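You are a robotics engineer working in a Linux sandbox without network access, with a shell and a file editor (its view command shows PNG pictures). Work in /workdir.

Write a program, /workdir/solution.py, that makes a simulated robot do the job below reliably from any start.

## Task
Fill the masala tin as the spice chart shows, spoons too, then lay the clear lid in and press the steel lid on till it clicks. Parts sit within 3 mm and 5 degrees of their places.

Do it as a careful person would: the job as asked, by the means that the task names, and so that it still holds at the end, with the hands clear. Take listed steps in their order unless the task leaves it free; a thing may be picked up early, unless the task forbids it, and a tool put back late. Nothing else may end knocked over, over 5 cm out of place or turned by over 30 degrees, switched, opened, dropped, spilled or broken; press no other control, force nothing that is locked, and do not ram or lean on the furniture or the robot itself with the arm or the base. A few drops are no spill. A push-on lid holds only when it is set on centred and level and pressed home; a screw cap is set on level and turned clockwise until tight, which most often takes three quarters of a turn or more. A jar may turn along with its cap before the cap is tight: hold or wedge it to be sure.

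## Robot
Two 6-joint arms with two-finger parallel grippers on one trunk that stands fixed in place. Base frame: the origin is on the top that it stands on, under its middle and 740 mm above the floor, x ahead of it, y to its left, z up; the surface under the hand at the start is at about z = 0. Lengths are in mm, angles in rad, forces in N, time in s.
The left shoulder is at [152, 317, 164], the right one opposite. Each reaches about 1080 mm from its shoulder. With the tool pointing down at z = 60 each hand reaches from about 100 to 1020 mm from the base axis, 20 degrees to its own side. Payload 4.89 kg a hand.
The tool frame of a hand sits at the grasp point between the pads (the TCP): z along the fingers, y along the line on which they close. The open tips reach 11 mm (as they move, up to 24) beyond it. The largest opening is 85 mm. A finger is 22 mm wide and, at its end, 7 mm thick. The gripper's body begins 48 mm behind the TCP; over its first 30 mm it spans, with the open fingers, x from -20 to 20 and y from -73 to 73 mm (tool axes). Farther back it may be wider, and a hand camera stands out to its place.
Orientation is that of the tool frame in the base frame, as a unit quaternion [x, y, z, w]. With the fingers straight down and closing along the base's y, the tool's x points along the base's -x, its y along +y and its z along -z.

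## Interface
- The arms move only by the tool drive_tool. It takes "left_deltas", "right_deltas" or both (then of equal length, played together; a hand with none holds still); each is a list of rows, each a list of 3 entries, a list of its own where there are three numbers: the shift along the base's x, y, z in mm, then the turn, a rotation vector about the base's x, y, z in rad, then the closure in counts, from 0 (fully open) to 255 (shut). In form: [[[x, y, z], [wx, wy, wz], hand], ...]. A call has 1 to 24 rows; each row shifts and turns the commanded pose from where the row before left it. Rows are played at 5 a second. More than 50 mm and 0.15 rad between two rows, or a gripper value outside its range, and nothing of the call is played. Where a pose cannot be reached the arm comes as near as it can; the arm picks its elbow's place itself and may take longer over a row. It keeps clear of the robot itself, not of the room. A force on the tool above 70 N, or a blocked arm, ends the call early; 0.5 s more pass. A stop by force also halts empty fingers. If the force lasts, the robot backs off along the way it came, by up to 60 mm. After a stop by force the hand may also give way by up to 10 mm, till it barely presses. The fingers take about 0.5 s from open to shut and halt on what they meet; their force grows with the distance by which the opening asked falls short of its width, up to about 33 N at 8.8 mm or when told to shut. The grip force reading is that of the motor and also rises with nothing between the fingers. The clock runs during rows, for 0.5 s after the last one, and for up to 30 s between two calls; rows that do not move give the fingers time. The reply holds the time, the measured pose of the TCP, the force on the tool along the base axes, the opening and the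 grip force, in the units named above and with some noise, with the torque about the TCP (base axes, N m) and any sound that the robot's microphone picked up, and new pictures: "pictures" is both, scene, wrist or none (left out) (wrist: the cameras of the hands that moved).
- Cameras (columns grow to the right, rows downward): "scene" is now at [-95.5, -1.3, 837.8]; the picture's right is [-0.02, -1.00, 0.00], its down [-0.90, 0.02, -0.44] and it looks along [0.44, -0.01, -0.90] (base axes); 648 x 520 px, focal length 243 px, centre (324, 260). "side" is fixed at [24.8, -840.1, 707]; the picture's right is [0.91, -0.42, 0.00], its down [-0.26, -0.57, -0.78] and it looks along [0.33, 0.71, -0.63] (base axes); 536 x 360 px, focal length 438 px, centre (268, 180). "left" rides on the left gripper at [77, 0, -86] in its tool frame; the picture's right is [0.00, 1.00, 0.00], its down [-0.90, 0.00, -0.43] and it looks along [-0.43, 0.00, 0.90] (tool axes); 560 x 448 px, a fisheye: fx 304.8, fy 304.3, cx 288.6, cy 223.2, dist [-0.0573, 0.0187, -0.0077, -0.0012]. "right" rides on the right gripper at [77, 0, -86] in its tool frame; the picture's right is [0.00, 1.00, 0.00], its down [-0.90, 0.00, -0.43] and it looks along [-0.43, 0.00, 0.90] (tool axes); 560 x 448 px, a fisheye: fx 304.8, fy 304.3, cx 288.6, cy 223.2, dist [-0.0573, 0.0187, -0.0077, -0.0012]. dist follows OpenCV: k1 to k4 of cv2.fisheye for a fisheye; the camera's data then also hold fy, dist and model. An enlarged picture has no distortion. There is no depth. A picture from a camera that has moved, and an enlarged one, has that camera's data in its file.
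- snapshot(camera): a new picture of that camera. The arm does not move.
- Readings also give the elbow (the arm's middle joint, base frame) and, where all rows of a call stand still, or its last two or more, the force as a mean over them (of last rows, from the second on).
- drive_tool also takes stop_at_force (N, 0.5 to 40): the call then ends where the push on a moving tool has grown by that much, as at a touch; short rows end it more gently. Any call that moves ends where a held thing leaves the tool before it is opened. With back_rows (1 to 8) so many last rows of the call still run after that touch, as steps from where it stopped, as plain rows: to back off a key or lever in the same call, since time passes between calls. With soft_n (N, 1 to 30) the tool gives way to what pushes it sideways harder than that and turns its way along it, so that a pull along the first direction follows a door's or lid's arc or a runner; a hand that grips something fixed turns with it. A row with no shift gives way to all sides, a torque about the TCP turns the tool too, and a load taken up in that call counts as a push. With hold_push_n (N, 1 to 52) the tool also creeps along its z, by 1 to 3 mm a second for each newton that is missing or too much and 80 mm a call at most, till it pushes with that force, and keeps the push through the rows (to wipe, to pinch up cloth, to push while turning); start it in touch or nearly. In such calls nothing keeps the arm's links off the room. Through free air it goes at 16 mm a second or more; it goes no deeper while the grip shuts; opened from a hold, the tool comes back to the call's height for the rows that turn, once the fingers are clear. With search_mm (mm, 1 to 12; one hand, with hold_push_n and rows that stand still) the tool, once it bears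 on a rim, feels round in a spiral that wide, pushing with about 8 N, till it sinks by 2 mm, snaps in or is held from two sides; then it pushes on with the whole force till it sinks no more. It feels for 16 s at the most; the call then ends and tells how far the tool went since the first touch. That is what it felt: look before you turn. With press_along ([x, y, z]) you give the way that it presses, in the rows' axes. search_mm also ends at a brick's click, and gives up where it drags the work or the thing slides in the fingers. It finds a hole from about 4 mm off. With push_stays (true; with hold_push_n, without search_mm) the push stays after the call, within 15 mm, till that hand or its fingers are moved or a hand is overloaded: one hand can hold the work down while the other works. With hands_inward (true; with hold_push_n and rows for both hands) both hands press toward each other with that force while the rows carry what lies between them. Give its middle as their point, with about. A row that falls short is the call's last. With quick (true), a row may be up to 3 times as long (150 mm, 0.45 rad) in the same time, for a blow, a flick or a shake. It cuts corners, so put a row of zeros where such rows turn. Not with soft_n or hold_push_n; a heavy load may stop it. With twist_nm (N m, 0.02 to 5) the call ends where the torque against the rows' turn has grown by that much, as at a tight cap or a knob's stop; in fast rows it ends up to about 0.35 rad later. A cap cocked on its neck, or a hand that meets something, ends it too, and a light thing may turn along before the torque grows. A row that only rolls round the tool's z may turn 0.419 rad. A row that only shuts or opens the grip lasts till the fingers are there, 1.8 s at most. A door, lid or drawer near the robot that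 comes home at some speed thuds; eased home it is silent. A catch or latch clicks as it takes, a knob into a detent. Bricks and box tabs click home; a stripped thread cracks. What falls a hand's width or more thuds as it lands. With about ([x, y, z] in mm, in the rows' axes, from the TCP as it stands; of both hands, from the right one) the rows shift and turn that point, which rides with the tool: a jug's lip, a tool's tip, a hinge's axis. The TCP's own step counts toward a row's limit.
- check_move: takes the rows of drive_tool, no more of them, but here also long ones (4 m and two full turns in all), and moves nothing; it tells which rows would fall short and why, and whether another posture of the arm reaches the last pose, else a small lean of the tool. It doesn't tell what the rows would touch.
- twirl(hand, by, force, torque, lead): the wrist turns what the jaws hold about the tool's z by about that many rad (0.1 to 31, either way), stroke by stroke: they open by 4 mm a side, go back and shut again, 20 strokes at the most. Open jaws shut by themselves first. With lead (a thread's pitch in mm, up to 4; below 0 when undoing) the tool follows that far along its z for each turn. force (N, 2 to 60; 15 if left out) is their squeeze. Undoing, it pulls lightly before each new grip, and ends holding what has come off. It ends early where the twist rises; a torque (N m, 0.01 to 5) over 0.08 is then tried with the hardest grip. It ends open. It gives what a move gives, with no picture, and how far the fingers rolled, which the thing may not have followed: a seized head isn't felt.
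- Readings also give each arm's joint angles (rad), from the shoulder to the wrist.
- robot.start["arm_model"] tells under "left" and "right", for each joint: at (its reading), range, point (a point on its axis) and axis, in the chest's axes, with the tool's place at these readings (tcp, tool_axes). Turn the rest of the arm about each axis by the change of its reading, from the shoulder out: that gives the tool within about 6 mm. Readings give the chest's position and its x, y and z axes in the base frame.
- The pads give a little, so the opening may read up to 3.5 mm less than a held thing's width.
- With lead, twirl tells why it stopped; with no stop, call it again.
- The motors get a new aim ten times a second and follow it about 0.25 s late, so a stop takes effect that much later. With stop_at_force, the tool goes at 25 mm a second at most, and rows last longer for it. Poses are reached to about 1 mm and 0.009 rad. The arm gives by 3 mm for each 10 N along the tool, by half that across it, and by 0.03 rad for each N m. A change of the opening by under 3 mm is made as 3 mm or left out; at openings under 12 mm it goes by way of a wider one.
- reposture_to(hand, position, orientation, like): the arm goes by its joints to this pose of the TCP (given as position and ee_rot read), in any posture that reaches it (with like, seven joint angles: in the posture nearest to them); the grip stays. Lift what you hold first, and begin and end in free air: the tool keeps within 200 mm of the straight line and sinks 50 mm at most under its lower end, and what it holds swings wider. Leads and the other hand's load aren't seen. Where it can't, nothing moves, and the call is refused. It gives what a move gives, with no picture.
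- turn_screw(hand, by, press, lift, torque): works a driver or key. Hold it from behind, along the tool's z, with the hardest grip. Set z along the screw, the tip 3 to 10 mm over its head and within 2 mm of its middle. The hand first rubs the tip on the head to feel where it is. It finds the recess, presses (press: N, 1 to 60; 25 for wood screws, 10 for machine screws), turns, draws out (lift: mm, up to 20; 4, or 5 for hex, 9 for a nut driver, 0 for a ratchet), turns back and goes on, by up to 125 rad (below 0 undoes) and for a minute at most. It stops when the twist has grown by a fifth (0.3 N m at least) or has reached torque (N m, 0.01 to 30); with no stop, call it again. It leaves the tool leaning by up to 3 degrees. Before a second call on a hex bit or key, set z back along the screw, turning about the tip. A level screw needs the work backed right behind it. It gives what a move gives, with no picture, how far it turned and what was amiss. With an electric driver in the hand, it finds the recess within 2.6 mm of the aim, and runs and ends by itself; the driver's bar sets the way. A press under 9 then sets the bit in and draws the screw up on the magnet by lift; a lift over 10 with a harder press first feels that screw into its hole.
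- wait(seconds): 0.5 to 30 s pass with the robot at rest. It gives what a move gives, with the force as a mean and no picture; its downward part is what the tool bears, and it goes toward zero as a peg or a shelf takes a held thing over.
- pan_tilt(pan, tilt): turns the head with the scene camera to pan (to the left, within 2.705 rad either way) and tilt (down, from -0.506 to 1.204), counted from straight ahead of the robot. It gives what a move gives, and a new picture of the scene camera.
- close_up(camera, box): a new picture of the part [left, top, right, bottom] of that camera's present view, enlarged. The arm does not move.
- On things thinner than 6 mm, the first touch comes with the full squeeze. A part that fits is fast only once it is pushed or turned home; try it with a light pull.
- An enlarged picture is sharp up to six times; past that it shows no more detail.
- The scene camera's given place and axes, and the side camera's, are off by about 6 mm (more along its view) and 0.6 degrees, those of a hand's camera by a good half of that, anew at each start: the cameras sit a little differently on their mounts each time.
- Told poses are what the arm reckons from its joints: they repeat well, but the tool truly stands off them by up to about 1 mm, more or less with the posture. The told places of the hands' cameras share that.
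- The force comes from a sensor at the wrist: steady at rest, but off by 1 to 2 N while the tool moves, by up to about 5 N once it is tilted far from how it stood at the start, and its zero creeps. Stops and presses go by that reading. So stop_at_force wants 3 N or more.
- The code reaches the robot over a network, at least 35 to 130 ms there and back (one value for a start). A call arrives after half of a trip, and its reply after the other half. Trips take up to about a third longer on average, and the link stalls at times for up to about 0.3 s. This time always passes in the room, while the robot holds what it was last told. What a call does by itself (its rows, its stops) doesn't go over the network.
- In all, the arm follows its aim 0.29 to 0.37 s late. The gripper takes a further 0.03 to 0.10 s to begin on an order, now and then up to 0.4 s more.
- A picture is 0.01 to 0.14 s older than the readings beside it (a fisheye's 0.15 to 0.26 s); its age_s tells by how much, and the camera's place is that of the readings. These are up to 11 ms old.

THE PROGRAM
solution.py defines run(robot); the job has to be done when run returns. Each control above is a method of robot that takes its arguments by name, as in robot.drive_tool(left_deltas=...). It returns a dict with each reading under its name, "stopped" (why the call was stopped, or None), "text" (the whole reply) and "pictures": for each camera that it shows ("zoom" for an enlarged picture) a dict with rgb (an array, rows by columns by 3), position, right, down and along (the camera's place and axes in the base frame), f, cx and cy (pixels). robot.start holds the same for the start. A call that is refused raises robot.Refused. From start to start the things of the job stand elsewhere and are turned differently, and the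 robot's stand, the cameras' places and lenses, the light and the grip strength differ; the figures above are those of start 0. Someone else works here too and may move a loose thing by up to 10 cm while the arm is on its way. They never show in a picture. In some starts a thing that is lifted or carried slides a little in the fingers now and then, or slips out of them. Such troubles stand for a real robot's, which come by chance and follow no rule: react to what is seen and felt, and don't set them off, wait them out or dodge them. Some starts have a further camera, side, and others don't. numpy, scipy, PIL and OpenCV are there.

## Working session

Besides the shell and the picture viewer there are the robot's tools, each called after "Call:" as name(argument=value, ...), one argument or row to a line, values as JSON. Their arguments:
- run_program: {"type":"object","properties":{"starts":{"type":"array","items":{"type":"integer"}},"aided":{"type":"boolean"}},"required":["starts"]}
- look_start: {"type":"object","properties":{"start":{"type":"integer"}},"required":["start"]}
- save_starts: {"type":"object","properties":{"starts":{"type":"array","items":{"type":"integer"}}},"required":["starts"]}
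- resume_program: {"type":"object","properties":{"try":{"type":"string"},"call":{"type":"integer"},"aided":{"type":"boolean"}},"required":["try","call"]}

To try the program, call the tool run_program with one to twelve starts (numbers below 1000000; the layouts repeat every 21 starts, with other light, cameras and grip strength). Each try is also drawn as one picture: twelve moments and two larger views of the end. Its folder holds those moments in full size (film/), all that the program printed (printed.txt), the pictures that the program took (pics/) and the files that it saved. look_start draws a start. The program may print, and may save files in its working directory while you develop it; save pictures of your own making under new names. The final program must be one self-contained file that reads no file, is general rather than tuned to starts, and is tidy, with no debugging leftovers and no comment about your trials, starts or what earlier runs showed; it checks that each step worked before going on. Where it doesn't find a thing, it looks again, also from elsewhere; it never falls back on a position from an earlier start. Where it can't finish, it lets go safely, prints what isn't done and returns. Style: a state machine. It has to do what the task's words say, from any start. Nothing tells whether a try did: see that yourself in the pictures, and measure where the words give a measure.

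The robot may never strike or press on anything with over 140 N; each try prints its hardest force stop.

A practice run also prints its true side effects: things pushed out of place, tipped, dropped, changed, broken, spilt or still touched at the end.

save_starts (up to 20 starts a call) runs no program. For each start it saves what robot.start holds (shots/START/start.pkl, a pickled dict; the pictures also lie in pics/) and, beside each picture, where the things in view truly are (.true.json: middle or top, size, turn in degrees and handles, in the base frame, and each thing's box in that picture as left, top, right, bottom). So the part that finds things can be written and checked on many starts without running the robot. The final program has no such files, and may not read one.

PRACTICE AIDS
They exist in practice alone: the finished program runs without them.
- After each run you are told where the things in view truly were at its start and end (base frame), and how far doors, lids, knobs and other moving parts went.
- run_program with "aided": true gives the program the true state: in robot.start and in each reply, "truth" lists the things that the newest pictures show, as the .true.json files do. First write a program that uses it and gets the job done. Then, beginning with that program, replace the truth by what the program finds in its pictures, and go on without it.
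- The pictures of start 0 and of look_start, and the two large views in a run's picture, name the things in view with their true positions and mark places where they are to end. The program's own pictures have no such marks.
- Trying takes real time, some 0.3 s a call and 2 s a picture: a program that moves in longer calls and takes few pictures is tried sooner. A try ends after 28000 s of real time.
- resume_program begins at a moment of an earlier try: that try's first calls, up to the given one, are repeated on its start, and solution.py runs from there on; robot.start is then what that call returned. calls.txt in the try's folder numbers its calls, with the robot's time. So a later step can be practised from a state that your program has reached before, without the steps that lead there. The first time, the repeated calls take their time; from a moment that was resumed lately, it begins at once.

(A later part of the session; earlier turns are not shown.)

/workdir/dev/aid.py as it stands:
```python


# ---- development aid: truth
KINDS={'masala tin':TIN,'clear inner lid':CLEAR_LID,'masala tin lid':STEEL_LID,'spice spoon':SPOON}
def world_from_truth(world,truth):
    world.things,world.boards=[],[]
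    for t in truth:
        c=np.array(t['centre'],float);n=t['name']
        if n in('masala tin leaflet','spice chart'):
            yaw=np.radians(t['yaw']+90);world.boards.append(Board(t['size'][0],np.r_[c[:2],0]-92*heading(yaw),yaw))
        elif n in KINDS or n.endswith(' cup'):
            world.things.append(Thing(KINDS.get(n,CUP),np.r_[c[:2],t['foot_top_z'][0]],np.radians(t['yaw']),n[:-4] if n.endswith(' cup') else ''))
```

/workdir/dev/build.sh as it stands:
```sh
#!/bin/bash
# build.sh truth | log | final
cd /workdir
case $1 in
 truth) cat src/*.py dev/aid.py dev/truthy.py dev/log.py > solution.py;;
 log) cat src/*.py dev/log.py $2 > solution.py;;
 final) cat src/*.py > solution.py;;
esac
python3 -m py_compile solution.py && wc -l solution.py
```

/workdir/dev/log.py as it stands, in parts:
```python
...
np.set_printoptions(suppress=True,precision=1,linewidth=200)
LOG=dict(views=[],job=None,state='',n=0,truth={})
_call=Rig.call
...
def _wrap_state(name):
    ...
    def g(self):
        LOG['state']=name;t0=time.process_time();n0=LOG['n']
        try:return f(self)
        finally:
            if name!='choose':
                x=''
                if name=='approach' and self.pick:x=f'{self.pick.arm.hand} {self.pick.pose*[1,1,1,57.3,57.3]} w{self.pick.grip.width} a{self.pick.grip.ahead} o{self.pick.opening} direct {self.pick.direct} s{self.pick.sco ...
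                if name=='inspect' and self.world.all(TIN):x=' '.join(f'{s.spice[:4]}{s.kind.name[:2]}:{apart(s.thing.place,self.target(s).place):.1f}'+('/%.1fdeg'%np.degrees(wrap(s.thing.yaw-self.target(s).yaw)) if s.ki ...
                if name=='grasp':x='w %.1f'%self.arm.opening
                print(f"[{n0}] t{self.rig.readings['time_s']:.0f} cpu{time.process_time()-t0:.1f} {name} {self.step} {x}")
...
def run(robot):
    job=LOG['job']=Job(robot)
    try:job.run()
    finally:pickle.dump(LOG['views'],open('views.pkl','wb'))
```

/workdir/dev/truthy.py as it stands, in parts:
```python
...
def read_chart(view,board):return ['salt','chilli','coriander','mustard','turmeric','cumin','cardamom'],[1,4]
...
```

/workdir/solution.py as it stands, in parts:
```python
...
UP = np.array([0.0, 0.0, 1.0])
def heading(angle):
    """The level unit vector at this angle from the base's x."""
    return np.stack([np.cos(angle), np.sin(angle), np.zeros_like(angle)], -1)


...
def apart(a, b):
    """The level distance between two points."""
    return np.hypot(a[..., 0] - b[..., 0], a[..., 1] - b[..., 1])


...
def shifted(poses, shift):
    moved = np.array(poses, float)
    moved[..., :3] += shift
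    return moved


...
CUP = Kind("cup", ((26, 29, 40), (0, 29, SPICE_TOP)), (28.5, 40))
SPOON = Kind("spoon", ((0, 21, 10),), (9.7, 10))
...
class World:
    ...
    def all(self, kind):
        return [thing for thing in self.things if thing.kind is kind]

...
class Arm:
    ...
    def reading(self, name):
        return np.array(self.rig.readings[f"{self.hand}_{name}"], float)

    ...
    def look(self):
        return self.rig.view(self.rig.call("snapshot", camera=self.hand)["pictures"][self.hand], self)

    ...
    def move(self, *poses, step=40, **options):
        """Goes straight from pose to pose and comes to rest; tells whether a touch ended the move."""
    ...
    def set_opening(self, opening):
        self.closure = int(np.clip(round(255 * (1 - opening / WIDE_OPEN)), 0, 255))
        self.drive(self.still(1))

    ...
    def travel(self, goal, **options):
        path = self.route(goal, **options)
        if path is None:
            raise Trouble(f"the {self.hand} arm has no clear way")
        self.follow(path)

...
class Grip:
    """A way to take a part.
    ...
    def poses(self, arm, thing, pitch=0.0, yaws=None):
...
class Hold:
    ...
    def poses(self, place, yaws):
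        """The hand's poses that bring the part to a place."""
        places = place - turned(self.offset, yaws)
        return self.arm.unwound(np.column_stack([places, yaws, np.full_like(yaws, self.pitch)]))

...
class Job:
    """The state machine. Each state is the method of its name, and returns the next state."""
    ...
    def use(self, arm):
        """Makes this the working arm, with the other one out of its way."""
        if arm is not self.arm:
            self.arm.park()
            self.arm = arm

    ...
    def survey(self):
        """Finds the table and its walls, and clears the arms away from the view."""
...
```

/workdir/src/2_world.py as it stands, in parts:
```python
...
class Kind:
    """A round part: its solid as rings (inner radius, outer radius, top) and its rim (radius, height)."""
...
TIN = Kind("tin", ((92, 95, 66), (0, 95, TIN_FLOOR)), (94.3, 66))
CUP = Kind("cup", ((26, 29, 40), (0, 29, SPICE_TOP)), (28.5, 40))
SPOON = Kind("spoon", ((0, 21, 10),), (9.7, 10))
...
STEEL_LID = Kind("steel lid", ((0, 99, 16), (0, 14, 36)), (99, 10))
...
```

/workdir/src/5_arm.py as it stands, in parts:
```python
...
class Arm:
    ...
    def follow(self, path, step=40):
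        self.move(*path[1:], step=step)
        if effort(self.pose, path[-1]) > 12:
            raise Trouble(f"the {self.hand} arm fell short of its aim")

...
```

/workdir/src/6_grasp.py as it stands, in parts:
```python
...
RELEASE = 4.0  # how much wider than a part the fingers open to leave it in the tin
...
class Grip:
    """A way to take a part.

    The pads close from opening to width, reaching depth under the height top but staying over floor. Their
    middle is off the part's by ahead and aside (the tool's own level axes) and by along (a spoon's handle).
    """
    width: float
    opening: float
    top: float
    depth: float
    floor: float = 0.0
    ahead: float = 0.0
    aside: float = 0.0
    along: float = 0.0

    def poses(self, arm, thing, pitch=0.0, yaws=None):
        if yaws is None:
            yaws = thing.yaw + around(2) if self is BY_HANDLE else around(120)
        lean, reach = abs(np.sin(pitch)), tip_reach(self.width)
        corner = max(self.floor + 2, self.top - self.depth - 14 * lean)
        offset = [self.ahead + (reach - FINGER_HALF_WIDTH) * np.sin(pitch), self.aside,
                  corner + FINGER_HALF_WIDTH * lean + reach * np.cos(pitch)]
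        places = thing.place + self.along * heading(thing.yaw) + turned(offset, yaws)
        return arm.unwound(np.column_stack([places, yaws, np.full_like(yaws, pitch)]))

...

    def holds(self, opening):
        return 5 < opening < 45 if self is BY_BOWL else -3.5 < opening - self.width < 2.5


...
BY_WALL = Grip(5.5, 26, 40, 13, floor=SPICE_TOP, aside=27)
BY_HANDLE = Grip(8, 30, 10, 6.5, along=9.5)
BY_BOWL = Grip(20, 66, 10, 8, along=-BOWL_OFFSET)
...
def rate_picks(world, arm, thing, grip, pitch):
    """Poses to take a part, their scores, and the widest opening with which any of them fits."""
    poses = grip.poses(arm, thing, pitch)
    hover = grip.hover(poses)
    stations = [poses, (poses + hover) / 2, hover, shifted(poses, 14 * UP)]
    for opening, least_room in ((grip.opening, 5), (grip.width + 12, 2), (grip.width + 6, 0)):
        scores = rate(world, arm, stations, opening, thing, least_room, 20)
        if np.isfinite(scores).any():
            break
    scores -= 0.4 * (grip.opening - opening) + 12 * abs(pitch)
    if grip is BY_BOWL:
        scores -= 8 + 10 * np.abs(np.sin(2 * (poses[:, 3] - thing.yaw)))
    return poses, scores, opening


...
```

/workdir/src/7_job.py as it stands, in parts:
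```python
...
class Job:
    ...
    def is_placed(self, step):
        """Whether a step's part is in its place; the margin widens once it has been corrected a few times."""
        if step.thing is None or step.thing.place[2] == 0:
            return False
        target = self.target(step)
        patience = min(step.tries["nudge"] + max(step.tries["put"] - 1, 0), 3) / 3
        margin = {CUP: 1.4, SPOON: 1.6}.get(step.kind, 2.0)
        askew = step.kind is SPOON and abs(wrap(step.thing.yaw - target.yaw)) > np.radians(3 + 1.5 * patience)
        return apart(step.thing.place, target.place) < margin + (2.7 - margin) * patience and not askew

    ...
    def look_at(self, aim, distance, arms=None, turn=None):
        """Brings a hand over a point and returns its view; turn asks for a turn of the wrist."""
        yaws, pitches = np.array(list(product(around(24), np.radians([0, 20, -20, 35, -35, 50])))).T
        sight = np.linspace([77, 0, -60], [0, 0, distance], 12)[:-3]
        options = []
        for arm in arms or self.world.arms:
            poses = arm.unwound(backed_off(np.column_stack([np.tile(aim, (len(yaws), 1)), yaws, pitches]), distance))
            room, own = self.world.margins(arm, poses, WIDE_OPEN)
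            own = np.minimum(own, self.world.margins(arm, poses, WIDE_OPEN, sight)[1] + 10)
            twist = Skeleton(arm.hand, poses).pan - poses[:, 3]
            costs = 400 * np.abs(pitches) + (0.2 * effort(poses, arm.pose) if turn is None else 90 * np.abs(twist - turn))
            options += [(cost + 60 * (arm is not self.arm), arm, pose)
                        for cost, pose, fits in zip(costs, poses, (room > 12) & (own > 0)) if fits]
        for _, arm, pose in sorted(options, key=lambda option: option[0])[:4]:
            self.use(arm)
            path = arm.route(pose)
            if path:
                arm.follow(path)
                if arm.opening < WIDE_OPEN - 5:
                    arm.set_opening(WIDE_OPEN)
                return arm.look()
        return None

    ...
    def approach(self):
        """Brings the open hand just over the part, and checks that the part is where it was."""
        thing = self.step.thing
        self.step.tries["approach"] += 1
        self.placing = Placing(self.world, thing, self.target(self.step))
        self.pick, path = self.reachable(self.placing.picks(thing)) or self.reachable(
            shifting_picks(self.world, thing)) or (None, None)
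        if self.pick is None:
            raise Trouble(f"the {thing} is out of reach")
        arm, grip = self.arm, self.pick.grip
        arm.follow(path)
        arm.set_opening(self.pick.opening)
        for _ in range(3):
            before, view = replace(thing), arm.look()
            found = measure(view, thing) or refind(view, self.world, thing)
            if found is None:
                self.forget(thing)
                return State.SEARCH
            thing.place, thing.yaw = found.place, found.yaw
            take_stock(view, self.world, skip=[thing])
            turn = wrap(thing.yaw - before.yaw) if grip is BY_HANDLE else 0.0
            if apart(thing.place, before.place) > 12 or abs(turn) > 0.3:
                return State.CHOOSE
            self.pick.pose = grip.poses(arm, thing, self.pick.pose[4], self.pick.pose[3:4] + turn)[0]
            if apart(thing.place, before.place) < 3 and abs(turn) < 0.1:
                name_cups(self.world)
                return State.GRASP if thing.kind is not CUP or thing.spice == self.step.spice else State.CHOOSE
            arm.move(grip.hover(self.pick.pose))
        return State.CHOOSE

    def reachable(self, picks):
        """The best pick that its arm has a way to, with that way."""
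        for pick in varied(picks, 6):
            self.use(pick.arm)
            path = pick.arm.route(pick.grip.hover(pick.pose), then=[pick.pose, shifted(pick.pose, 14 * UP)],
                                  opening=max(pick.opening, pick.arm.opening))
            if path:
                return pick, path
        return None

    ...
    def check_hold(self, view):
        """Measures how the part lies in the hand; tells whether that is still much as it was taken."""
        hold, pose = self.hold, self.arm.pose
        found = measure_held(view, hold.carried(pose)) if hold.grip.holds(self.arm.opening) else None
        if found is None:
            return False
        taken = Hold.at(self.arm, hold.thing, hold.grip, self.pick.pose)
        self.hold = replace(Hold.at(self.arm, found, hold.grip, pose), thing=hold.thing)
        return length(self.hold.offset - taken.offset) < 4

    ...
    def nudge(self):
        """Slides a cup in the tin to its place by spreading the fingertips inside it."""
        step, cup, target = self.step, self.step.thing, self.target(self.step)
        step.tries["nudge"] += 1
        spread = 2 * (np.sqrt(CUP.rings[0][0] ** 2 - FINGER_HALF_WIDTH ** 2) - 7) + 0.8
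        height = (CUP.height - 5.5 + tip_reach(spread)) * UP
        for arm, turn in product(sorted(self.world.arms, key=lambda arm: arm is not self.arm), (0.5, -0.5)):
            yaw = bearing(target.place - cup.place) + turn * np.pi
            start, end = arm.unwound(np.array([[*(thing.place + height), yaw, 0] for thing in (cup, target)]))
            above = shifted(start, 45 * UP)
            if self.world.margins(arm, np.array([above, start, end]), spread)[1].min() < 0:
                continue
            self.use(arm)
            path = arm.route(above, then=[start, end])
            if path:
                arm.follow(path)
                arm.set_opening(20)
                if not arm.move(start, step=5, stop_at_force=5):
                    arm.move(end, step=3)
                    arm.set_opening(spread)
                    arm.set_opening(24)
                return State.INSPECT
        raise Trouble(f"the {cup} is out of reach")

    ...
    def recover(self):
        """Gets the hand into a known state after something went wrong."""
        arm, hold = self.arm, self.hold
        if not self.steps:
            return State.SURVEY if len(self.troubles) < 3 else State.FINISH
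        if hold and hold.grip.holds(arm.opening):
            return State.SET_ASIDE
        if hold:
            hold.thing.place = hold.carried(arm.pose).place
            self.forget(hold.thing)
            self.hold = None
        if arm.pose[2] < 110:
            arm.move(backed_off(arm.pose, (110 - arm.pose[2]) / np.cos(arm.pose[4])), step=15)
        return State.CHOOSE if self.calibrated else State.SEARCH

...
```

Call:
run_program(
  starts=[0],
  aided=true,
)

```text
start 0: the program ran to its end; ended at 110 s after 96 calls; force stops 0; side effects: masala spoon0 is still touched; picture: runs/022_start0/film.png
truly, at the start (base frame, mm): masala tin middle [300.0, 27.0, 33.0], turned -90.0 degrees; salt cup middle [454.0, -195.0, 20.0], turned -123.0 degrees; turmeric cup middle [288.0, -204.0, 20.0], turned -134.0 degrees; mustard cup middle [506.0, 125.0, 20.0], turned -104.0 degrees; coriander cup middle [128.0, 239.0, 20.0], turned -9.0 degrees; chilli cup middle [145.0, 83.0, 20.0], turned -47.0 degrees; cardamom cup middle [319.0, 175.0, 20.0], turned 91.0 degrees; cumin cup middle [451.0, -62.0, 20.0], turned -159.0 degrees; spice spoon middle [203.0, -96.0, 5.0], turned -8.0 degrees; spice spoon middle [301.0, 473.0, 5.0], turned -162.0 degrees; clear inner lid middle [331.0, 313.0, 9.0], turned -179.0 degrees; masala tin lid middle [338.0, -436.0, 18.0], turned 4.0 degrees; spice chart middle [625.0, -144.0, 133.0], turned -83.0 degrees; masala tin leaflet middle [662.0, 247.0, 133.0], turned -90.0 degrees
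truly, at the end (base frame, mm): masala tin middle [300.0, 27.0, 33.0], turned -90.0 degrees; salt cup middle [454.0, -195.0, 20.0], turned -123.0 degrees; turmeric cup middle [307.0, -203.0, 20.0], turned -124.0 degrees; mustard cup middle [506.0, 125.0, 20.0], turned -104.0 degrees; coriander cup middle [128.0, 239.0, 20.0], turned -9.0 degrees; chilli cup middle [145.0, 83.0, 20.0], turned -47.0 degrees; cardamom cup middle [319.0, 175.0, 20.0], turned 91.0 degrees; cumin cup middle [451.0, -62.0, 20.0], turned -159.0 degrees; spice spoon middle [305.0, -202.0, 55.0], turned -1.0 degrees; spice spoon middle [301.0, 473.0, 5.0], turned -162.0 degrees; clear inner lid middle [331.0, 313.0, 9.0], turned -179.0 degrees; masala tin lid middle [338.0, -436.0, 18.0], turned 4.0 degrees; spice chart middle [625.0, -144.0, 133.0], turned -83.0 degrees
[0] t14 cpu0.5 survey None 
[11] t16 cpu0.1 read_chart None 
12 0 9.5 tcp [ 9.4  0.5 31.9] w 11.5 | before [ 0.  0. 10.] (0.0, 0) | release cup [4. 0. 0.] sp [ 0.  1. -1.] (0.0, 0) | lift cup [4. 0. 0.] sp [ 0.  1. -1.] (0.0, 0)
11.3 0 9.5 tcp [ 9.7  0.3 31.5] w 11.2 | before [0. 0. 9.] (0.0, 0) | release cup [5. 1. 0.] sp [1. 1. 0.] (1.0, 0) | lift cup [5. 1. 0.] sp [1. 0. 0.] (1.0, 0)
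12.7 0 9.5 tcp [ 9.4  0.1 31.3] w 13.1 | before [0. 0. 9.] (0.0, 1) | release cup [3. 0. 0.] sp [2. 0. 0.] (0.0, 0) | lift cup [3. 0. 0.] sp [2. 0. 0.] (1.0, 0)
12.7 2.5 9.5 tcp [10.1  0.3 34.1] w 13.1 | before [ 1.  0. 12.] (0.0, 0) | release cup [3. 0. 0.] sp [ 1. -1. -3.] (-5.0, 0) | lift cup [3. 0. 0.] sp [ 1. -1. -3.] (-5.0, 0)
11.3 2.5 8.5 tcp [ 8.8 -0.3 33.8] w 11.2 | before [ 0.  0. 11.] (0.0, 0) | release cup [0. 0. 0.] sp [ 0.  0. -2.] (0.0, 0) | lift cup [0. 0. 0.] sp [ 0.  0. -2.] (0.0, 0)
12 0 8 tcp [ 8.2  0.1 31.2] w 12.0 | before [-2.  0. 10.] (0.0, 0) | release cup [2. 0. 0.] sp [ 1. -1. -1.] (1.0, 0) | lift cup [2. 0. 0.] sp [ 1. -1. -1.] (1.0, 0)
12.3 0 8.5 tcp [ 8.2 -0.1 31.8] w 12.0 | before [-2.  0. 10.] (0.0, 0) | release cup [2. 0. 0.] sp [ 2.  0. -1.] (-1.0, 0) | lift cup [2. 0. 0.] sp [ 2.  0. -1.] (-1.0, 0)
```

```bash
cd /workdir && cat > dev/x_env.py <<'E'

def run(robot):
    job=LOG['job']=Job(robot);job.survey();job.read_chart()
    W=job.world;world_from_truth(W,robot.start['truth'])
    arm=W.arms[1];job.use(arm)
    cup=next(c for c in W.all(CUP) if c.spice=='turmeric');sp=min(W.all(SPOON),key=lambda s:s.place[1])
    def where():
        v=arm.look();c=next(np.array(t['centre'],float) for t in v.truth if t['name']==str(cup))
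        s=min([t for t in v.truth if t['name']=='spice spoon'],key=lambda t:t['centre'][1]);return c,np.array(s['centre'],float),s['yaw'],s['tilt']
    g=Grip(8,30,10,6.5,along=9.5)
    p=g.poses(arm,sp,0,np.array([sp.yaw]))[0];arm.set_opening(30);arm.travel(shifted(p,20*UP));arm.move(p,step=5);arm.set_opening(0)
    arm.move(shifted(p,60*UP));
    c=cup.place
    for seq in [(6,11),(6,11),(3.3,6.6,10),(3.3,6.6,10),(9.5,),(9.5,),(7,10.3),(7,10.3),(5,13),(5,13),(8,11.3),(8,11.3)]:
        q=np.r_[c[0]+9.5,c[1],p[2]+24,0,0];arm.move(shifted(q,25*UP));arm.move(q,step=4)
        a=where();ws=[]
        for w in seq:t0=job.rig.readings['time_s'];arm.set_opening(w);ws.append((arm.opening,round(job.rig.readings['time_s']-t0,1),float(arm.reading('gripper_force'))))
        t=arm.position;arm.move(shifted(q,25*UP),step=8);d=where()
        print(seq,'al %.1f'%(t-a[0])[0],ws,'| cup',d[0]-a[0],'sp',d[1]-a[1],d[2]-a[2])
        arm.set_opening(16);arm.set_opening(12)
        c=d[0];q=np.r_[d[1][:2]+9.5*heading(np.radians(d[2]))[:2],p[2]+24,np.radians(d[2]),0];arm.move(shifted(q,25*UP),q,step=6);arm.set_opening(0);arm.move(shifted(q,25*UP),step=8);c=where()[0]
    pickle.dump(LOG['views'],open('views.pkl','wb'))
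E
cat src/*.py dev/aid.py dev/truthy.py dev/log.py dev/x_env.py > solution.py
```

```text
(no output)
```

Call:
run_program(
  starts=[0],
  aided=true,
)

```text
start 0: the program ran to its end; ended at 319 s after 187 calls; force stops 0; side effects: none; picture: runs/023_start0/film.png
truly, at the start (base frame, mm): masala tin middle [300.0, 27.0, 33.0], turned -90.0 degrees; salt cup middle [454.0, -195.0, 20.0], turned -123.0 degrees; turmeric cup middle [288.0, -204.0, 20.0], turned -134.0 degrees; mustard cup middle [506.0, 125.0, 20.0], turned -104.0 degrees; coriander cup middle [128.0, 239.0, 20.0], turned -9.0 degrees; chilli cup middle [145.0, 83.0, 20.0], turned -47.0 degrees; cardamom cup middle [319.0, 175.0, 20.0], turned 91.0 degrees; cumin cup middle [451.0, -62.0, 20.0], turned -159.0 degrees; spice spoon middle [203.0, -96.0, 5.0], turned -8.0 degrees; spice spoon middle [301.0, 473.0, 5.0], turned -162.0 degrees; clear inner lid middle [331.0, 313.0, 9.0], turned -179.0 degrees; masala tin lid middle [338.0, -436.0, 18.0], turned 4.0 degrees; spice chart middle [625.0, -144.0, 133.0], turned -83.0 degrees; masala tin leaflet middle [662.0, 247.0, 133.0], turned -90.0 degrees
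truly, at the end (base frame, mm): masala tin middle [300.0, 27.0, 33.0], turned -90.0 degrees; salt cup middle [454.0, -195.0, 20.0], turned -123.0 degrees; turmeric cup middle [296.0, -203.0, 20.0], turned -129.0 degrees; mustard cup middle [506.0, 125.0, 20.0], turned -104.0 degrees; coriander cup middle [128.0, 239.0, 20.0], turned -9.0 degrees; chilli cup middle [145.0, 83.0, 20.0], turned -47.0 degrees; cardamom cup middle [319.0, 175.0, 20.0], turned 91.0 degrees; cumin cup middle [451.0, -62.0, 20.0], turned -159.0 degrees; spice spoon middle [147.0, -37.0, 5.0], turned -24.0 degrees; spice spoon middle [301.0, 473.0, 5.0], turned -162.0 degrees; clear inner lid middle [331.0, 313.0, 9.0], turned -179.0 degrees; masala tin lid middle [338.0, -436.0, 18.0], turned 4.0 degrees
[0] t14 cpu0.5 survey None 
[11] t16 cpu0.1 read_chart None 
(6, 11) al 10.5 [(6.1, 1.3, 0.1), (10.9, 1.1, 0.0)] | cup [0. 0. 0.] sp [0. 0. 0.] 0.0
(6, 11) al 9.6 [(6.1, 1.5, 0.1), (10.9, 1.1, 0.1)] | cup [0. 0. 0.] sp [0. 0. 0.] 0.0
(3.3, 6.6, 10) al 9.8 [(4.0, 1.3, 0.1), (6.1, 1.5, 0.1), (9.9, 1.2, 0.1)] | cup [0. 0. 0.] sp [0. 0. 0.] 0.0
(3.3, 6.6, 10) al 10.1 [(4.0, 1.3, 0.1), (6.1, 1.6, 0.0), (9.9, 1.1, 0.1)] | cup [0. 0. 0.] sp [0. 0. 0.] 0.0
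(9.5,) al 9.5 [(9.9, 1.7, 0.1)] | cup [0. 0. 0.] sp [0. 0. 0.] 0.0
(9.5,) al 10.0 [(9.9, 1.3, 0.1)] | cup [0. 0. 0.] sp [0. 0. 0.] 0.0
(7, 10.3) al 10.0 [(8.0, 1.3, 0.0), (9.9, 1.6, 0.2)] | cup [3. 0. 0.] sp [0. 0. 0.] 0.0
(7, 10.3) al 10.0 [(8.0, 1.2, 0.0), (9.9, 1.6, 0.0)] | cup [3. 1. 0.] sp [0. 0. 0.] 0.0
(5, 13) al 9.6 [(6.1, 1.3, 0.0), (12.8, 1.1, 0.0)] | cup [1. 0. 0.] sp [0. 0. 0.] 0.0
(5, 13) al 9.7 [(6.1, 1.3, 0.0), (12.8, 1.1, 0.1)] | cup [1. 0. 0.] sp [0. 0. 0.] 0.0
(8, 11.3) al 9.1 [(8.0, 1.2, 0.1), (10.9, 1.6, 0.2)] | cup [0. 0. 0.] sp [0. 0. 0.] 0.0
(8, 11.3) al 9.6 [(8.0, 1.2, 0.1), (10.9, 1.6, 0.1)] | cup [0. 0. 0.] sp [0. 0. 0.] 0.0
```

```bash
cd /workdir && python3 - <<'E'
s=open('dev/x_env.py').read()
s=s.replace("arm.travel(shifted(p,20*UP));arm.move(p,step=5);","arm.travel(shifted(p,20*UP));arm.move(p,step=5);d=where();sp.place[:2]=d[1][:2];sp.yaw=np.radians(d[2]);arm.move(shifted(p,20*UP));p=g.poses(arm,sp,0,np.array([sp.yaw]))[0];arm.move(shifted(p,20*UP),p,step=6);")
s=s.replace("[(6,11),(6,11),(3.3,6.6,10),(3.3,6.6,10),(9.5,),(9.5,),(7,10.3),(7,10.3),(5,13),(5,13),(8,11.3),(8,11.3)]","[(6,11),(6,12),(9.5,),(10.5,),(12,),(13,),(14,),(4,12),(4,13),(6,13),(6,14),(7,12.5)]")
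open('dev/x_env.py','w').write(s)
E
cat src/*.py dev/aid.py dev/truthy.py dev/log.py dev/x_env.py > solution.py
```

```text
(no output)
```

Call:
run_program(
  starts=[0],
  aided=true,
)

```text
start 0: the program crashed; ended at 90 s after 71 calls; force stops 0; side effects: none; picture: runs/024_start0/film.png
truly, at the start (base frame, mm): masala tin middle [300.0, 27.0, 33.0], turned -90.0 degrees; salt cup middle [454.0, -195.0, 20.0], turned -123.0 degrees; turmeric cup middle [288.0, -204.0, 20.0], turned -134.0 degrees; mustard cup middle [506.0, 125.0, 20.0], turned -104.0 degrees; coriander cup middle [128.0, 239.0, 20.0], turned -9.0 degrees; chilli cup middle [145.0, 83.0, 20.0], turned -47.0 degrees; cardamom cup middle [319.0, 175.0, 20.0], turned 91.0 degrees; cumin cup middle [451.0, -62.0, 20.0], turned -159.0 degrees; spice spoon middle [203.0, -96.0, 5.0], turned -8.0 degrees; spice spoon middle [301.0, 473.0, 5.0], turned -162.0 degrees; clear inner lid middle [331.0, 313.0, 9.0], turned -179.0 degrees; masala tin lid middle [338.0, -436.0, 18.0], turned 4.0 degrees; spice chart middle [625.0, -144.0, 133.0], turned -83.0 degrees; masala tin leaflet middle [662.0, 247.0, 133.0], turned -90.0 degrees
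truly, at the end (base frame, mm): masala tin middle [300.0, 27.0, 33.0], turned -90.0 degrees; salt cup middle [454.0, -195.0, 20.0], turned -123.0 degrees; turmeric cup middle [304.0, -203.0, 20.0], turned -124.0 degrees; mustard cup middle [506.0, 125.0, 20.0], turned -104.0 degrees; coriander cup middle [128.0, 239.0, 20.0], turned -9.0 degrees; chilli cup middle [145.0, 83.0, 20.0], turned -47.0 degrees; cardamom cup middle [319.0, 175.0, 20.0], turned 91.0 degrees; cumin cup middle [451.0, -62.0, 20.0], turned -159.0 degrees; spice spoon middle [303.0, -199.0, 29.0], turned -4.0 degrees; spice spoon middle [301.0, 473.0, 5.0], turned -162.0 degrees; clear inner lid middle [331.0, 313.0, 9.0], turned -179.0 degrees; masala tin lid middle [338.0, -436.0, 18.0], turned 4.0 degrees; spice chart middle [625.0, -144.0, 133.0], turned -83.0 degrees
[0] t14 cpu0.5 survey None 
[11] t16 cpu0.1 read_chart None 
(6, 11) al 9.7 [(8.0, 1.7, 20.4), (11.2, 1.6, 0.0)] | cup [4. 0. 0.] sp [1. 0. 0.] -2.0
(6, 12) al 9.7 [(8.0, 1.7, 20.0), (12.5, 1.2, 0.1)] | cup [5. 0. 0.] sp [2. 0. 0.] 3.0
(9.5,) al 9.4 [(9.9, 1.7, 0.0)] | cup [3. 0. 0.] sp [0. 0. 0.] 1.0
(10.5,) al 9.8 [(11.2, 1.7, 3.3)] | cup [4. 1. 0.] sp [ 1.  0. 25.] 3.0
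Traceback (most recent call last):
  File "solution.py", line 1502, in run
    c=d[0];q=np.r_[d[1][:2]+9.5*heading(np.radians(d[2]))[:2],p[2]+24,np.radians(d[2]),0];arm.move(shifted(q,25*UP),q,step=6);arm.set_opening(0);arm.move(shifted(q,25*UP),step=8);c=where()[0]
                                                                                                                                                 ~~~~~~~~^^^^^^^^^^^^^^^^^^^^^^^^^
  File "solution.py", line 620, in move
    raise Trouble(stop)
<run_path>.Trouble: stopped in row 4 (right hand): the held thing left the tool; the commanded pose is now the measured one
```

```bash
cd /workdir && cat > dev/x_env.py <<'E'

def run(robot):
    job=LOG['job']=Job(robot);job.survey();job.read_chart()
    W=job.world;world_from_truth(W,robot.start['truth'])
    arm=W.arms[1];job.use(arm)
    cup=next(c for c in W.all(CUP) if c.spice=='turmeric');sp=min(W.all(SPOON),key=lambda s:s.place[1])
    def where():
        v=arm.look();c=next(np.array(t['centre'],float) for t in v.truth if t['name']==str(cup))
        s=min([t for t in v.truth if t['name']=='spice spoon'],key=lambda t:t['centre'][1]);return c,np.array(s['centre'],float),s['yaw'],s['tilt']
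    g=Grip(8,30,10,6.5,along=9.5)
    p=g.poses(arm,sp,0,np.array([sp.yaw]))[0];arm.set_opening(30);arm.travel(shifted(p,60*UP))
    for grip,w,depth,drop in [(6,12,6.5,0),(0,12,4,3),(6,12,4,3),(0,13,4,3),(6,12,6.5,0),(0,12,4,3),(6,12,4,3),(0,13,4,3),(0,16,4,10.5),(0,16,4,10.5),(6,12,4,0),(6,12,4,0),(4,12,4,1.5),(4,12,4,1.5)]:
      try:
        for k in range(2):
            d=where();q=np.r_[d[1][:2]+9.5*heading(np.radians(d[2]))[:2],d[1][2]+5-depth+24,np.radians(d[2]),0]
            arm.move(np.r_[q[:2],85,q[3:]],q,step=12)
            if apart(where()[1],d[1])<3:break
            arm.move(shifted(q,50*UP))
        arm.set_opening(grip);w0=arm.opening;arm.move(np.r_[q[:2],85,q[3:]],step=12);c=where()[0]
        q=np.r_[c[0]+9.5,c[1],34-depth+24+drop,0,0];arm.move(np.r_[q[:2],85,q[3:]]);arm.move(q,step=6)
        a=where();t0=job.rig.readings['time_s'];arm.set_opening(w);ws=(w0,arm.opening,round(job.rig.readings['time_s']-t0,1))
        t=arm.position;arm.move(shifted(q,25*UP),step=8);d=where()
        print((grip,w,depth,drop),'al %.1f'%(t-a[0])[0],ws,'tilt',a[3],'| cup',d[0]-a[0],'sp',d[1]-a[1],d[2]-a[2])
        arm.set_opening(20);arm.set_opening(12)
      except Trouble as e:print(e);arm.set_opening(20);arm.set_opening(12)
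    pickle.dump(LOG['views'],open('views.pkl','wb'))
E
cat src/*.py dev/aid.py dev/truthy.py dev/log.py dev/x_env.py > solution.py
```

```text
(no output)
```

Call:
run_program(
  starts=[0],
  aided=true,
)

```text
start 0: the program ran to its end; ended at 208 s after 212 calls; force stops 0; side effects: none; picture: runs/025_start0/film.png
truly, at the start (base frame, mm): masala tin middle [300.0, 27.0, 33.0], turned -90.0 degrees; salt cup middle [454.0, -195.0, 20.0], turned -123.0 degrees; turmeric cup middle [288.0, -204.0, 20.0], turned -134.0 degrees; mustard cup middle [506.0, 125.0, 20.0], turned -104.0 degrees; coriander cup middle [128.0, 239.0, 20.0], turned -9.0 degrees; chilli cup middle [145.0, 83.0, 20.0], turned -47.0 degrees; cardamom cup middle [319.0, 175.0, 20.0], turned 91.0 degrees; cumin cup middle [451.0, -62.0, 20.0], turned -159.0 degrees; spice spoon middle [203.0, -96.0, 5.0], turned -8.0 degrees; spice spoon middle [301.0, 473.0, 5.0], turned -162.0 degrees; clear inner lid middle [331.0, 313.0, 9.0], turned -179.0 degrees; masala tin lid middle [338.0, -436.0, 18.0], turned 4.0 degrees; spice chart middle [625.0, -144.0, 133.0], turned -83.0 degrees; masala tin leaflet middle [662.0, 247.0, 133.0], turned -90.0 degrees
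truly, at the end (base frame, mm): masala tin middle [300.0, 27.0, 33.0], turned -90.0 degrees; salt cup middle [454.0, -195.0, 20.0], turned -123.0 degrees; turmeric cup middle [294.0, -204.0, 20.0], turned -132.0 degrees; mustard cup middle [506.0, 125.0, 20.0], turned -104.0 degrees; coriander cup middle [128.0, 239.0, 20.0], turned -9.0 degrees; chilli cup middle [145.0, 83.0, 20.0], turned -47.0 degrees; cardamom cup middle [319.0, 175.0, 20.0], turned 91.0 degrees; cumin cup middle [451.0, -62.0, 20.0], turned -159.0 degrees; spice spoon middle [294.0, -204.0, 29.0], turned 0.0 degrees; spice spoon middle [301.0, 473.0, 5.0], turned -162.0 degrees; clear inner lid middle [331.0, 313.0, 9.0], turned -179.0 degrees; masala tin lid middle [338.0, -436.0, 18.0], turned 4.0 degrees; spice chart middle [625.0, -144.0, 133.0], turned -83.0 degrees
[0] t14 cpu0.5 survey None 
[11] t16 cpu0.1 read_chart None 
(6, 12, 6.5, 0) al 9.6 (8.0, 12.5, 1.3) tilt 0 | cup [0. 0. 0.] sp [0. 0. 0.] 0.0
(0, 12, 4, 3) al 9.8 (8.0, 12.5, 1.3) tilt 0 | cup [1. 0. 0.] sp [ 2.  0. -4.] -2.0
(6, 12, 4, 3) al 9.7 (8.0, 12.5, 1.0) tilt 0 | cup [0. 0. 0.] sp [ 1.  0. -3.] 0.0
(0, 13, 4, 3) al 9.7 (8.0, 13.1, 1.2) tilt 0 | cup [2. 0. 0.] sp [ 2.  0. -3.] 0.0
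(6, 12, 6.5, 0) al 9.8 (8.0, 12.5, 1.0) tilt 0 | cup [0. 0. 0.] sp [1. 0. 0.] 0.0
(0, 12, 4, 3) al 9.6 (8.0, 12.5, 1.3) tilt 0 | cup [1. 0. 0.] sp [ 2.  0. -3.] 1.0
(6, 12, 4, 3) al 9.6 (8.0, 12.5, 1.3) tilt 0 | cup [0. 0. 0.] sp [ 1.  0. -3.] 0.0
(0, 13, 4, 3) al 9.7 (8.0, 13.1, 1.3) tilt 0 | cup [0. 0. 0.] sp [ 1.  0. -3.] -1.0
(0, 16, 4, 10.5) al 9.2 (8.0, 16.0, 1.3) tilt 0 | cup [0. 0. 0.] sp [ 9. -1. -4.] 2.0
(0, 16, 4, 10.5) al 9.2 (8.0, 16.3, 1.2) tilt 25 | cup [0. 0. 0.] sp [-1.  1. -8.] 2.0
(6, 12, 4, 0) al 9.7 (8.0, 12.5, 1.0) tilt 0 | cup [0. 0. 0.] sp [ 0. -1.  0.] 0.0
(6, 12, 4, 0) al 9.4 (8.0, 12.5, 1.0) tilt 0 | cup [0. 0. 0.] sp [0. 0. 0.] 0.0
(4, 12, 4, 1.5) al 9.4 (8.0, 12.5, 1.3) tilt 0 | cup [0. 0. 0.] sp [ 0.  1. -1.] 0.0
(4, 12, 4, 1.5) al 9.4 (8.0, 12.5, 1.2) tilt 0 | cup [0. 0. 0.] sp [ 0.  0. -1.] 0.0
```

```bash
cd /workdir && python3 - <<'E'
import re
def sub(f,a,b):
    s=open(f).read();assert s.count(a)==1,(f,a,s.count(a));open(f,'w').write(s.replace(a,b))
g='src/6_grasp.py';j='src/7_job.py';w='src/2_world.py'
sub(w,'CUP = Kind("cup", ((26, 29, 40)','CUP = Kind("cup", ((25.5, 29, 40)')
sub(g,'''    middle is off the part's by ahead and aside (the tool's own level axes) and by along (a spoon's handle).
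    """''','''    middle is off the part's by ahead and aside (the tool's own level axes) and by along (a spoon's handle).
    They are told to close to shut; from a light grip they open without springing wide.
    """''')
sub(g,'''    along: float = 0.0

''','''    along: float = 0.0
    shut: float = 0.0

''')
sub(g,'''    def holds(self, opening):
        return 5 < opening < 45 if self is BY_BOWL else -3.5 < opening - self.width < 2.5
''','''    def holds(self, arm):
        fits = 5 < arm.opening < 45 if self is BY_BOWL else -3.5 < arm.opening - self.width < 2.5
        return fits and arm.reading("gripper_force") > 6
''')
sub(g,'BY_HANDLE = Grip(8, 30, 10, 6.5, along=9.5)','BY_HANDLE = Grip(8, 30, 10, 5.5, along=9.5, shut=5.5)')
sub(g,'(grip.width + 12, 2), (grip.width + 6, 0)):','(grip.width + 12, 2), (grip.width + 6, 0), (grip.width + RELEASE, -1)):')
sub(j,'''        arm.follow(path)
        arm.set_opening(self.pick.opening)
''','''        arm.set_opening(self.pick.opening)
        arm.follow(path)
''')
sub(j,'opening=max(pick.opening, pick.arm.opening))','opening=pick.opening)')
sub(j,'''        arm.set_opening(0)
        if not pick.grip.holds(arm.opening):''','''        arm.set_opening(pick.grip.shut)
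        if not pick.grip.holds(arm):''')
sub(j,'if hold.grip.holds(self.arm.opening) else None','if hold.grip.holds(self.arm) else None')
sub(j,'if hold and hold.grip.holds(arm.opening):','if hold and hold.grip.holds(arm):')
sub(j,'- 7) + 0.8\n        height = (CUP.height - 5.5','- 7) + 0.8\n        height = (CUP.height - 4')
sub(j,'margin = {CUP: 1.4, SPOON: 1.6}.get(step.kind, 2.0)','margin = {CUP: 1.4, SPOON: 2.2}.get(step.kind, 2.0)')
# logging to a file
s=open('dev/log.py').read()
s=s.replace("LOG=dict(","_logfile=open('log.txt','w');_print=print\ndef print(*a):_print(*a,file=_logfile,flush=True)\nLOG=dict(",1)
s=s.replace("    finally:pickle.dump(LOG['views'],open('views.pkl','wb'))","    finally:\n        pickle.dump(LOG['views'],open('views.pkl','wb'));_print('closed',job.closed,'troubles',[str(t)[:70] for t in job.troubles][:5],'tries',{str(s):dict(s.tries) for s in job.steps if sum(s.tries.values())>2+(s.kind is STEEL_LID)})")
open('dev/log.py','w').write(s)
E
dev/build.sh truth
```

```text
1487 solution.py
```

Call:
run_program(
  starts=[1,2,7],
  aided=true,
)

```text
start 1: the program ran to its end; ended at 693 s after 536 calls; force stops 0; side effects: none; picture: runs/026_start1/film.png
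truly, at the start (base frame, mm): masala tin middle [276.0, 186.0, 33.0], turned -96.0 degrees; salt cup middle [292.0, -178.0, 20.0], turned 54.0 degrees; turmeric cup middle [109.0, 22.0, 20.0], turned -161.0 degrees; mustard cup middle [420.0, 549.0, 20.0], turned 149.0 degrees; coriander cup middle [445.0, 171.0, 20.0], turned 36.0 degrees; chilli cup middle [214.0, 345.0, 20.0], turned -109.0 degrees; cardamom cup middle [222.0, 0.0, 20.0], turned 123.0 degrees; cumin cup middle [362.0, -2.0, 20.0], turned 158.0 degrees; spice spoon middle [480.0, 447.0, 5.0], turned -5.0 degrees; spice spoon middle [382.0, 412.0, 5.0], turned 160.0 degrees; clear inner lid middle [246.0, 589.0, 9.0], turned 83.0 degrees; masala tin lid middle [90.0, -210.0, 18.0], turned 163.0 degrees; spice chart middle [583.0, -80.0, 133.0], turned -91.0 degrees; masala tin leaflet middle [653.0, 424.0, 133.0], turned -93.0 degrees
truly, at the end (base frame, mm): masala tin middle [276.0, 186.0, 33.0], turned -96.0 degrees; salt cup middle [277.0, 186.0, 24.0], turned 141.0 degrees; turmeric cup middle [216.0, 191.0, 24.0], turned -159.0 degrees; mustard cup middle [241.0, 137.0, 24.0], turned 155.0 degrees; coriander cup middle [301.0, 131.0, 24.0], turned 0.0 degrees; chilli cup middle [336.0, 180.0, 24.0], turned 172.0 degrees; cardamom cup middle [312.0, 235.0, 24.0], turned -152.0 degrees; cumin cup middle [252.0, 241.0, 24.0], turned 116.0 degrees; spice spoon middle [216.0, 192.0, 33.0], turned -96.0 degrees; spice spoon middle [335.0, 179.0, 33.0], turned -98.0 degrees; clear inner lid middle [245.0, 587.0, 9.0], turned 83.0 degrees; masala tin lid middle [90.0, -210.0, 18.0], turned 163.0 degrees; masala tin leaflet middle [653.0, 424.0, 133.0], turned -93.0 degrees
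closed False troubles ['the fingers did not close on the clear lid', 'the fingers did not close on the clear lid', 'the fingers did not close on the clear lid', 'the fingers did not close on the clear lid', 'the fingers did not close on the clear lid'] tries {'mustard cup': {'approach': 1, 'put': 1, 'nudge': 1}, 'coriander cup': {'approach': 1, 'put': 1, 'nudge': 1}, 'chilli cup': {'approach': 2, 'put': 1}, 'clear lid': {'approach': 25}}

start 2: the program ran to its end; ended at 602 s after 437 calls; force stops 0; side effects: none; picture: runs/026_start2/film.png
truly, at the start (base frame, mm): masala tin middle [293.0, 140.0, 33.0], turned -101.0 degrees; salt cup middle [298.0, -62.0, 20.0], turned -100.0 degrees; turmeric cup middle [429.0, -82.0, 20.0], turned 62.0 degrees; mustard cup middle [465.0, 570.0, 20.0], turned -35.0 degrees; coriander cup middle [109.0, 280.0, 20.0], turned -41.0 degrees; chilli cup middle [553.0, 457.0, 20.0], turned 115.0 degrees; cardamom cup middle [428.0, 36.0, 20.0], turned -141.0 degrees; cumin cup middle [192.0, -31.0, 20.0], turned -10.0 degrees; spice spoon middle [477.0, 200.0, 5.0], turned 28.0 degrees; spice spoon middle [352.0, 588.0, 5.0], turned 171.0 degrees; clear inner lid middle [329.0, 421.0, 9.0], turned -109.0 degrees; masala tin lid middle [176.0, -214.0, 18.0], turned 147.0 degrees; spice chart middle [570.0, -189.0, 133.0], turned -99.0 degrees; masala tin leaflet middle [695.0, 326.0, 133.0], turned -104.0 degrees
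truly, at the end (base frame, mm): masala tin middle [293.0, 140.0, 33.0], turned -101.0 degrees; salt cup middle [296.0, 140.0, 24.0], turned -86.0 degrees; turmeric cup middle [239.0, 150.0, 24.0], turned -167.0 degrees; mustard cup middle [254.0, 94.0, 24.0], turned -31.0 degrees; coriander cup middle [313.0, 82.0, 24.0], turned -37.0 degrees; chilli cup middle [352.0, 127.0, 24.0], turned 97.0 degrees; cardamom cup middle [334.0, 186.0, 24.0], turned -82.0 degrees; cumin cup middle [274.0, 197.0, 24.0], turned -39.0 degrees; spice spoon middle [352.0, 127.0, 33.0], turned -103.0 degrees; spice spoon middle [242.0, 146.0, 33.0], turned -99.0 degrees; clear inner lid middle [352.0, 328.0, 9.0], turned -110.0 degrees; masala tin lid middle [176.0, -214.0, 18.0], turned 147.0 degrees
closed False troubles ['the fingers met something on the way to the spoon', 'the fingers met something on the way to the spoon', 'the fingers met something on the way to the spoon', 'the fingers met something on the way to the spoon', 'the fingers met something on the way to the spoon'] tries {'coriander cup': {'approach': 2, 'put': 1}, 'turmeric spoon': {'approach': 25, 'put': 1}}

start 7: the program ran to its end; ended at 673 s after 543 calls; force stops 0; side effects: none; picture: runs/026_start7/film.png
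truly, at the start (base frame, mm): masala tin middle [299.0, 49.0, 33.0], turned -95.0 degrees; salt cup middle [401.0, -116.0, 20.0], turned 27.0 degrees; turmeric cup middle [130.0, -31.0, 20.0], turned -118.0 degrees; mustard cup middle [441.0, 328.0, 20.0], turned 73.0 degrees; coriander cup middle [345.0, 292.0, 20.0], turned 177.0 degrees; chilli cup middle [490.0, 4.0, 20.0], turned -156.0 degrees; cardamom cup middle [203.0, 281.0, 20.0], turned -121.0 degrees; cumin cup middle [442.0, -280.0, 20.0], turned 46.0 degrees; spice spoon middle [446.0, 88.0, 5.0], turned -114.0 degrees; spice spoon middle [428.0, 429.0, 5.0], turned -91.0 degrees; clear inner lid middle [261.0, 479.0, 9.0], turned -119.0 degrees; masala tin lid middle [193.0, -239.0, 18.0], turned 21.0 degrees; spice chart middle [639.0, -151.0, 133.0], turned -95.0 degrees; masala tin leaflet middle [660.0, 272.0, 133.0], turned -96.0 degrees
truly, at the end (base frame, mm): masala tin middle [307.0, 115.0, 33.0], turned -95.0 degrees; salt cup middle [307.0, 115.0, 24.0], turned 55.0 degrees; turmeric cup middle [247.0, 118.0, 24.0], turned -80.0 degrees; mustard cup middle [273.0, 65.0, 24.0], turned 113.0 degrees; coriander cup middle [333.0, 61.0, 24.0], turned 111.0 degrees; chilli cup middle [367.0, 110.0, 24.0], turned -113.0 degrees; cardamom cup middle [341.0, 166.0, 24.0], turned 37.0 degrees; cumin cup middle [280.0, 169.0, 24.0], turned 150.0 degrees; spice spoon middle [369.0, 111.0, 33.0], turned -93.0 degrees; spice spoon middle [247.0, 119.0, 33.0], turned -94.0 degrees; clear inner lid middle [261.0, 467.0, 9.0], turned -120.0 degrees; masala tin lid middle [193.0, -239.0, 18.0], turned 21.0 degrees
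closed False troubles ['the fingers met something on the way to the spoon', 'the fingers met something on the way to the spoon', 'the fingers did not close on the clear lid', 'the fingers did not close on the clear lid', 'the fingers did not close on the clear lid'] tries {'coriander cup': {'approach': 1, 'put': 1, 'nudge': 1}, 'cumin cup': {'approach': 1, 'put': 1, 'nudge': 1}, 'cardamom cup': {'approach': 2, 'put': 1}, 'chilli spoon': {'approach': 3, 'put': 1}, 'clear lid': {'approach': 23}}
```

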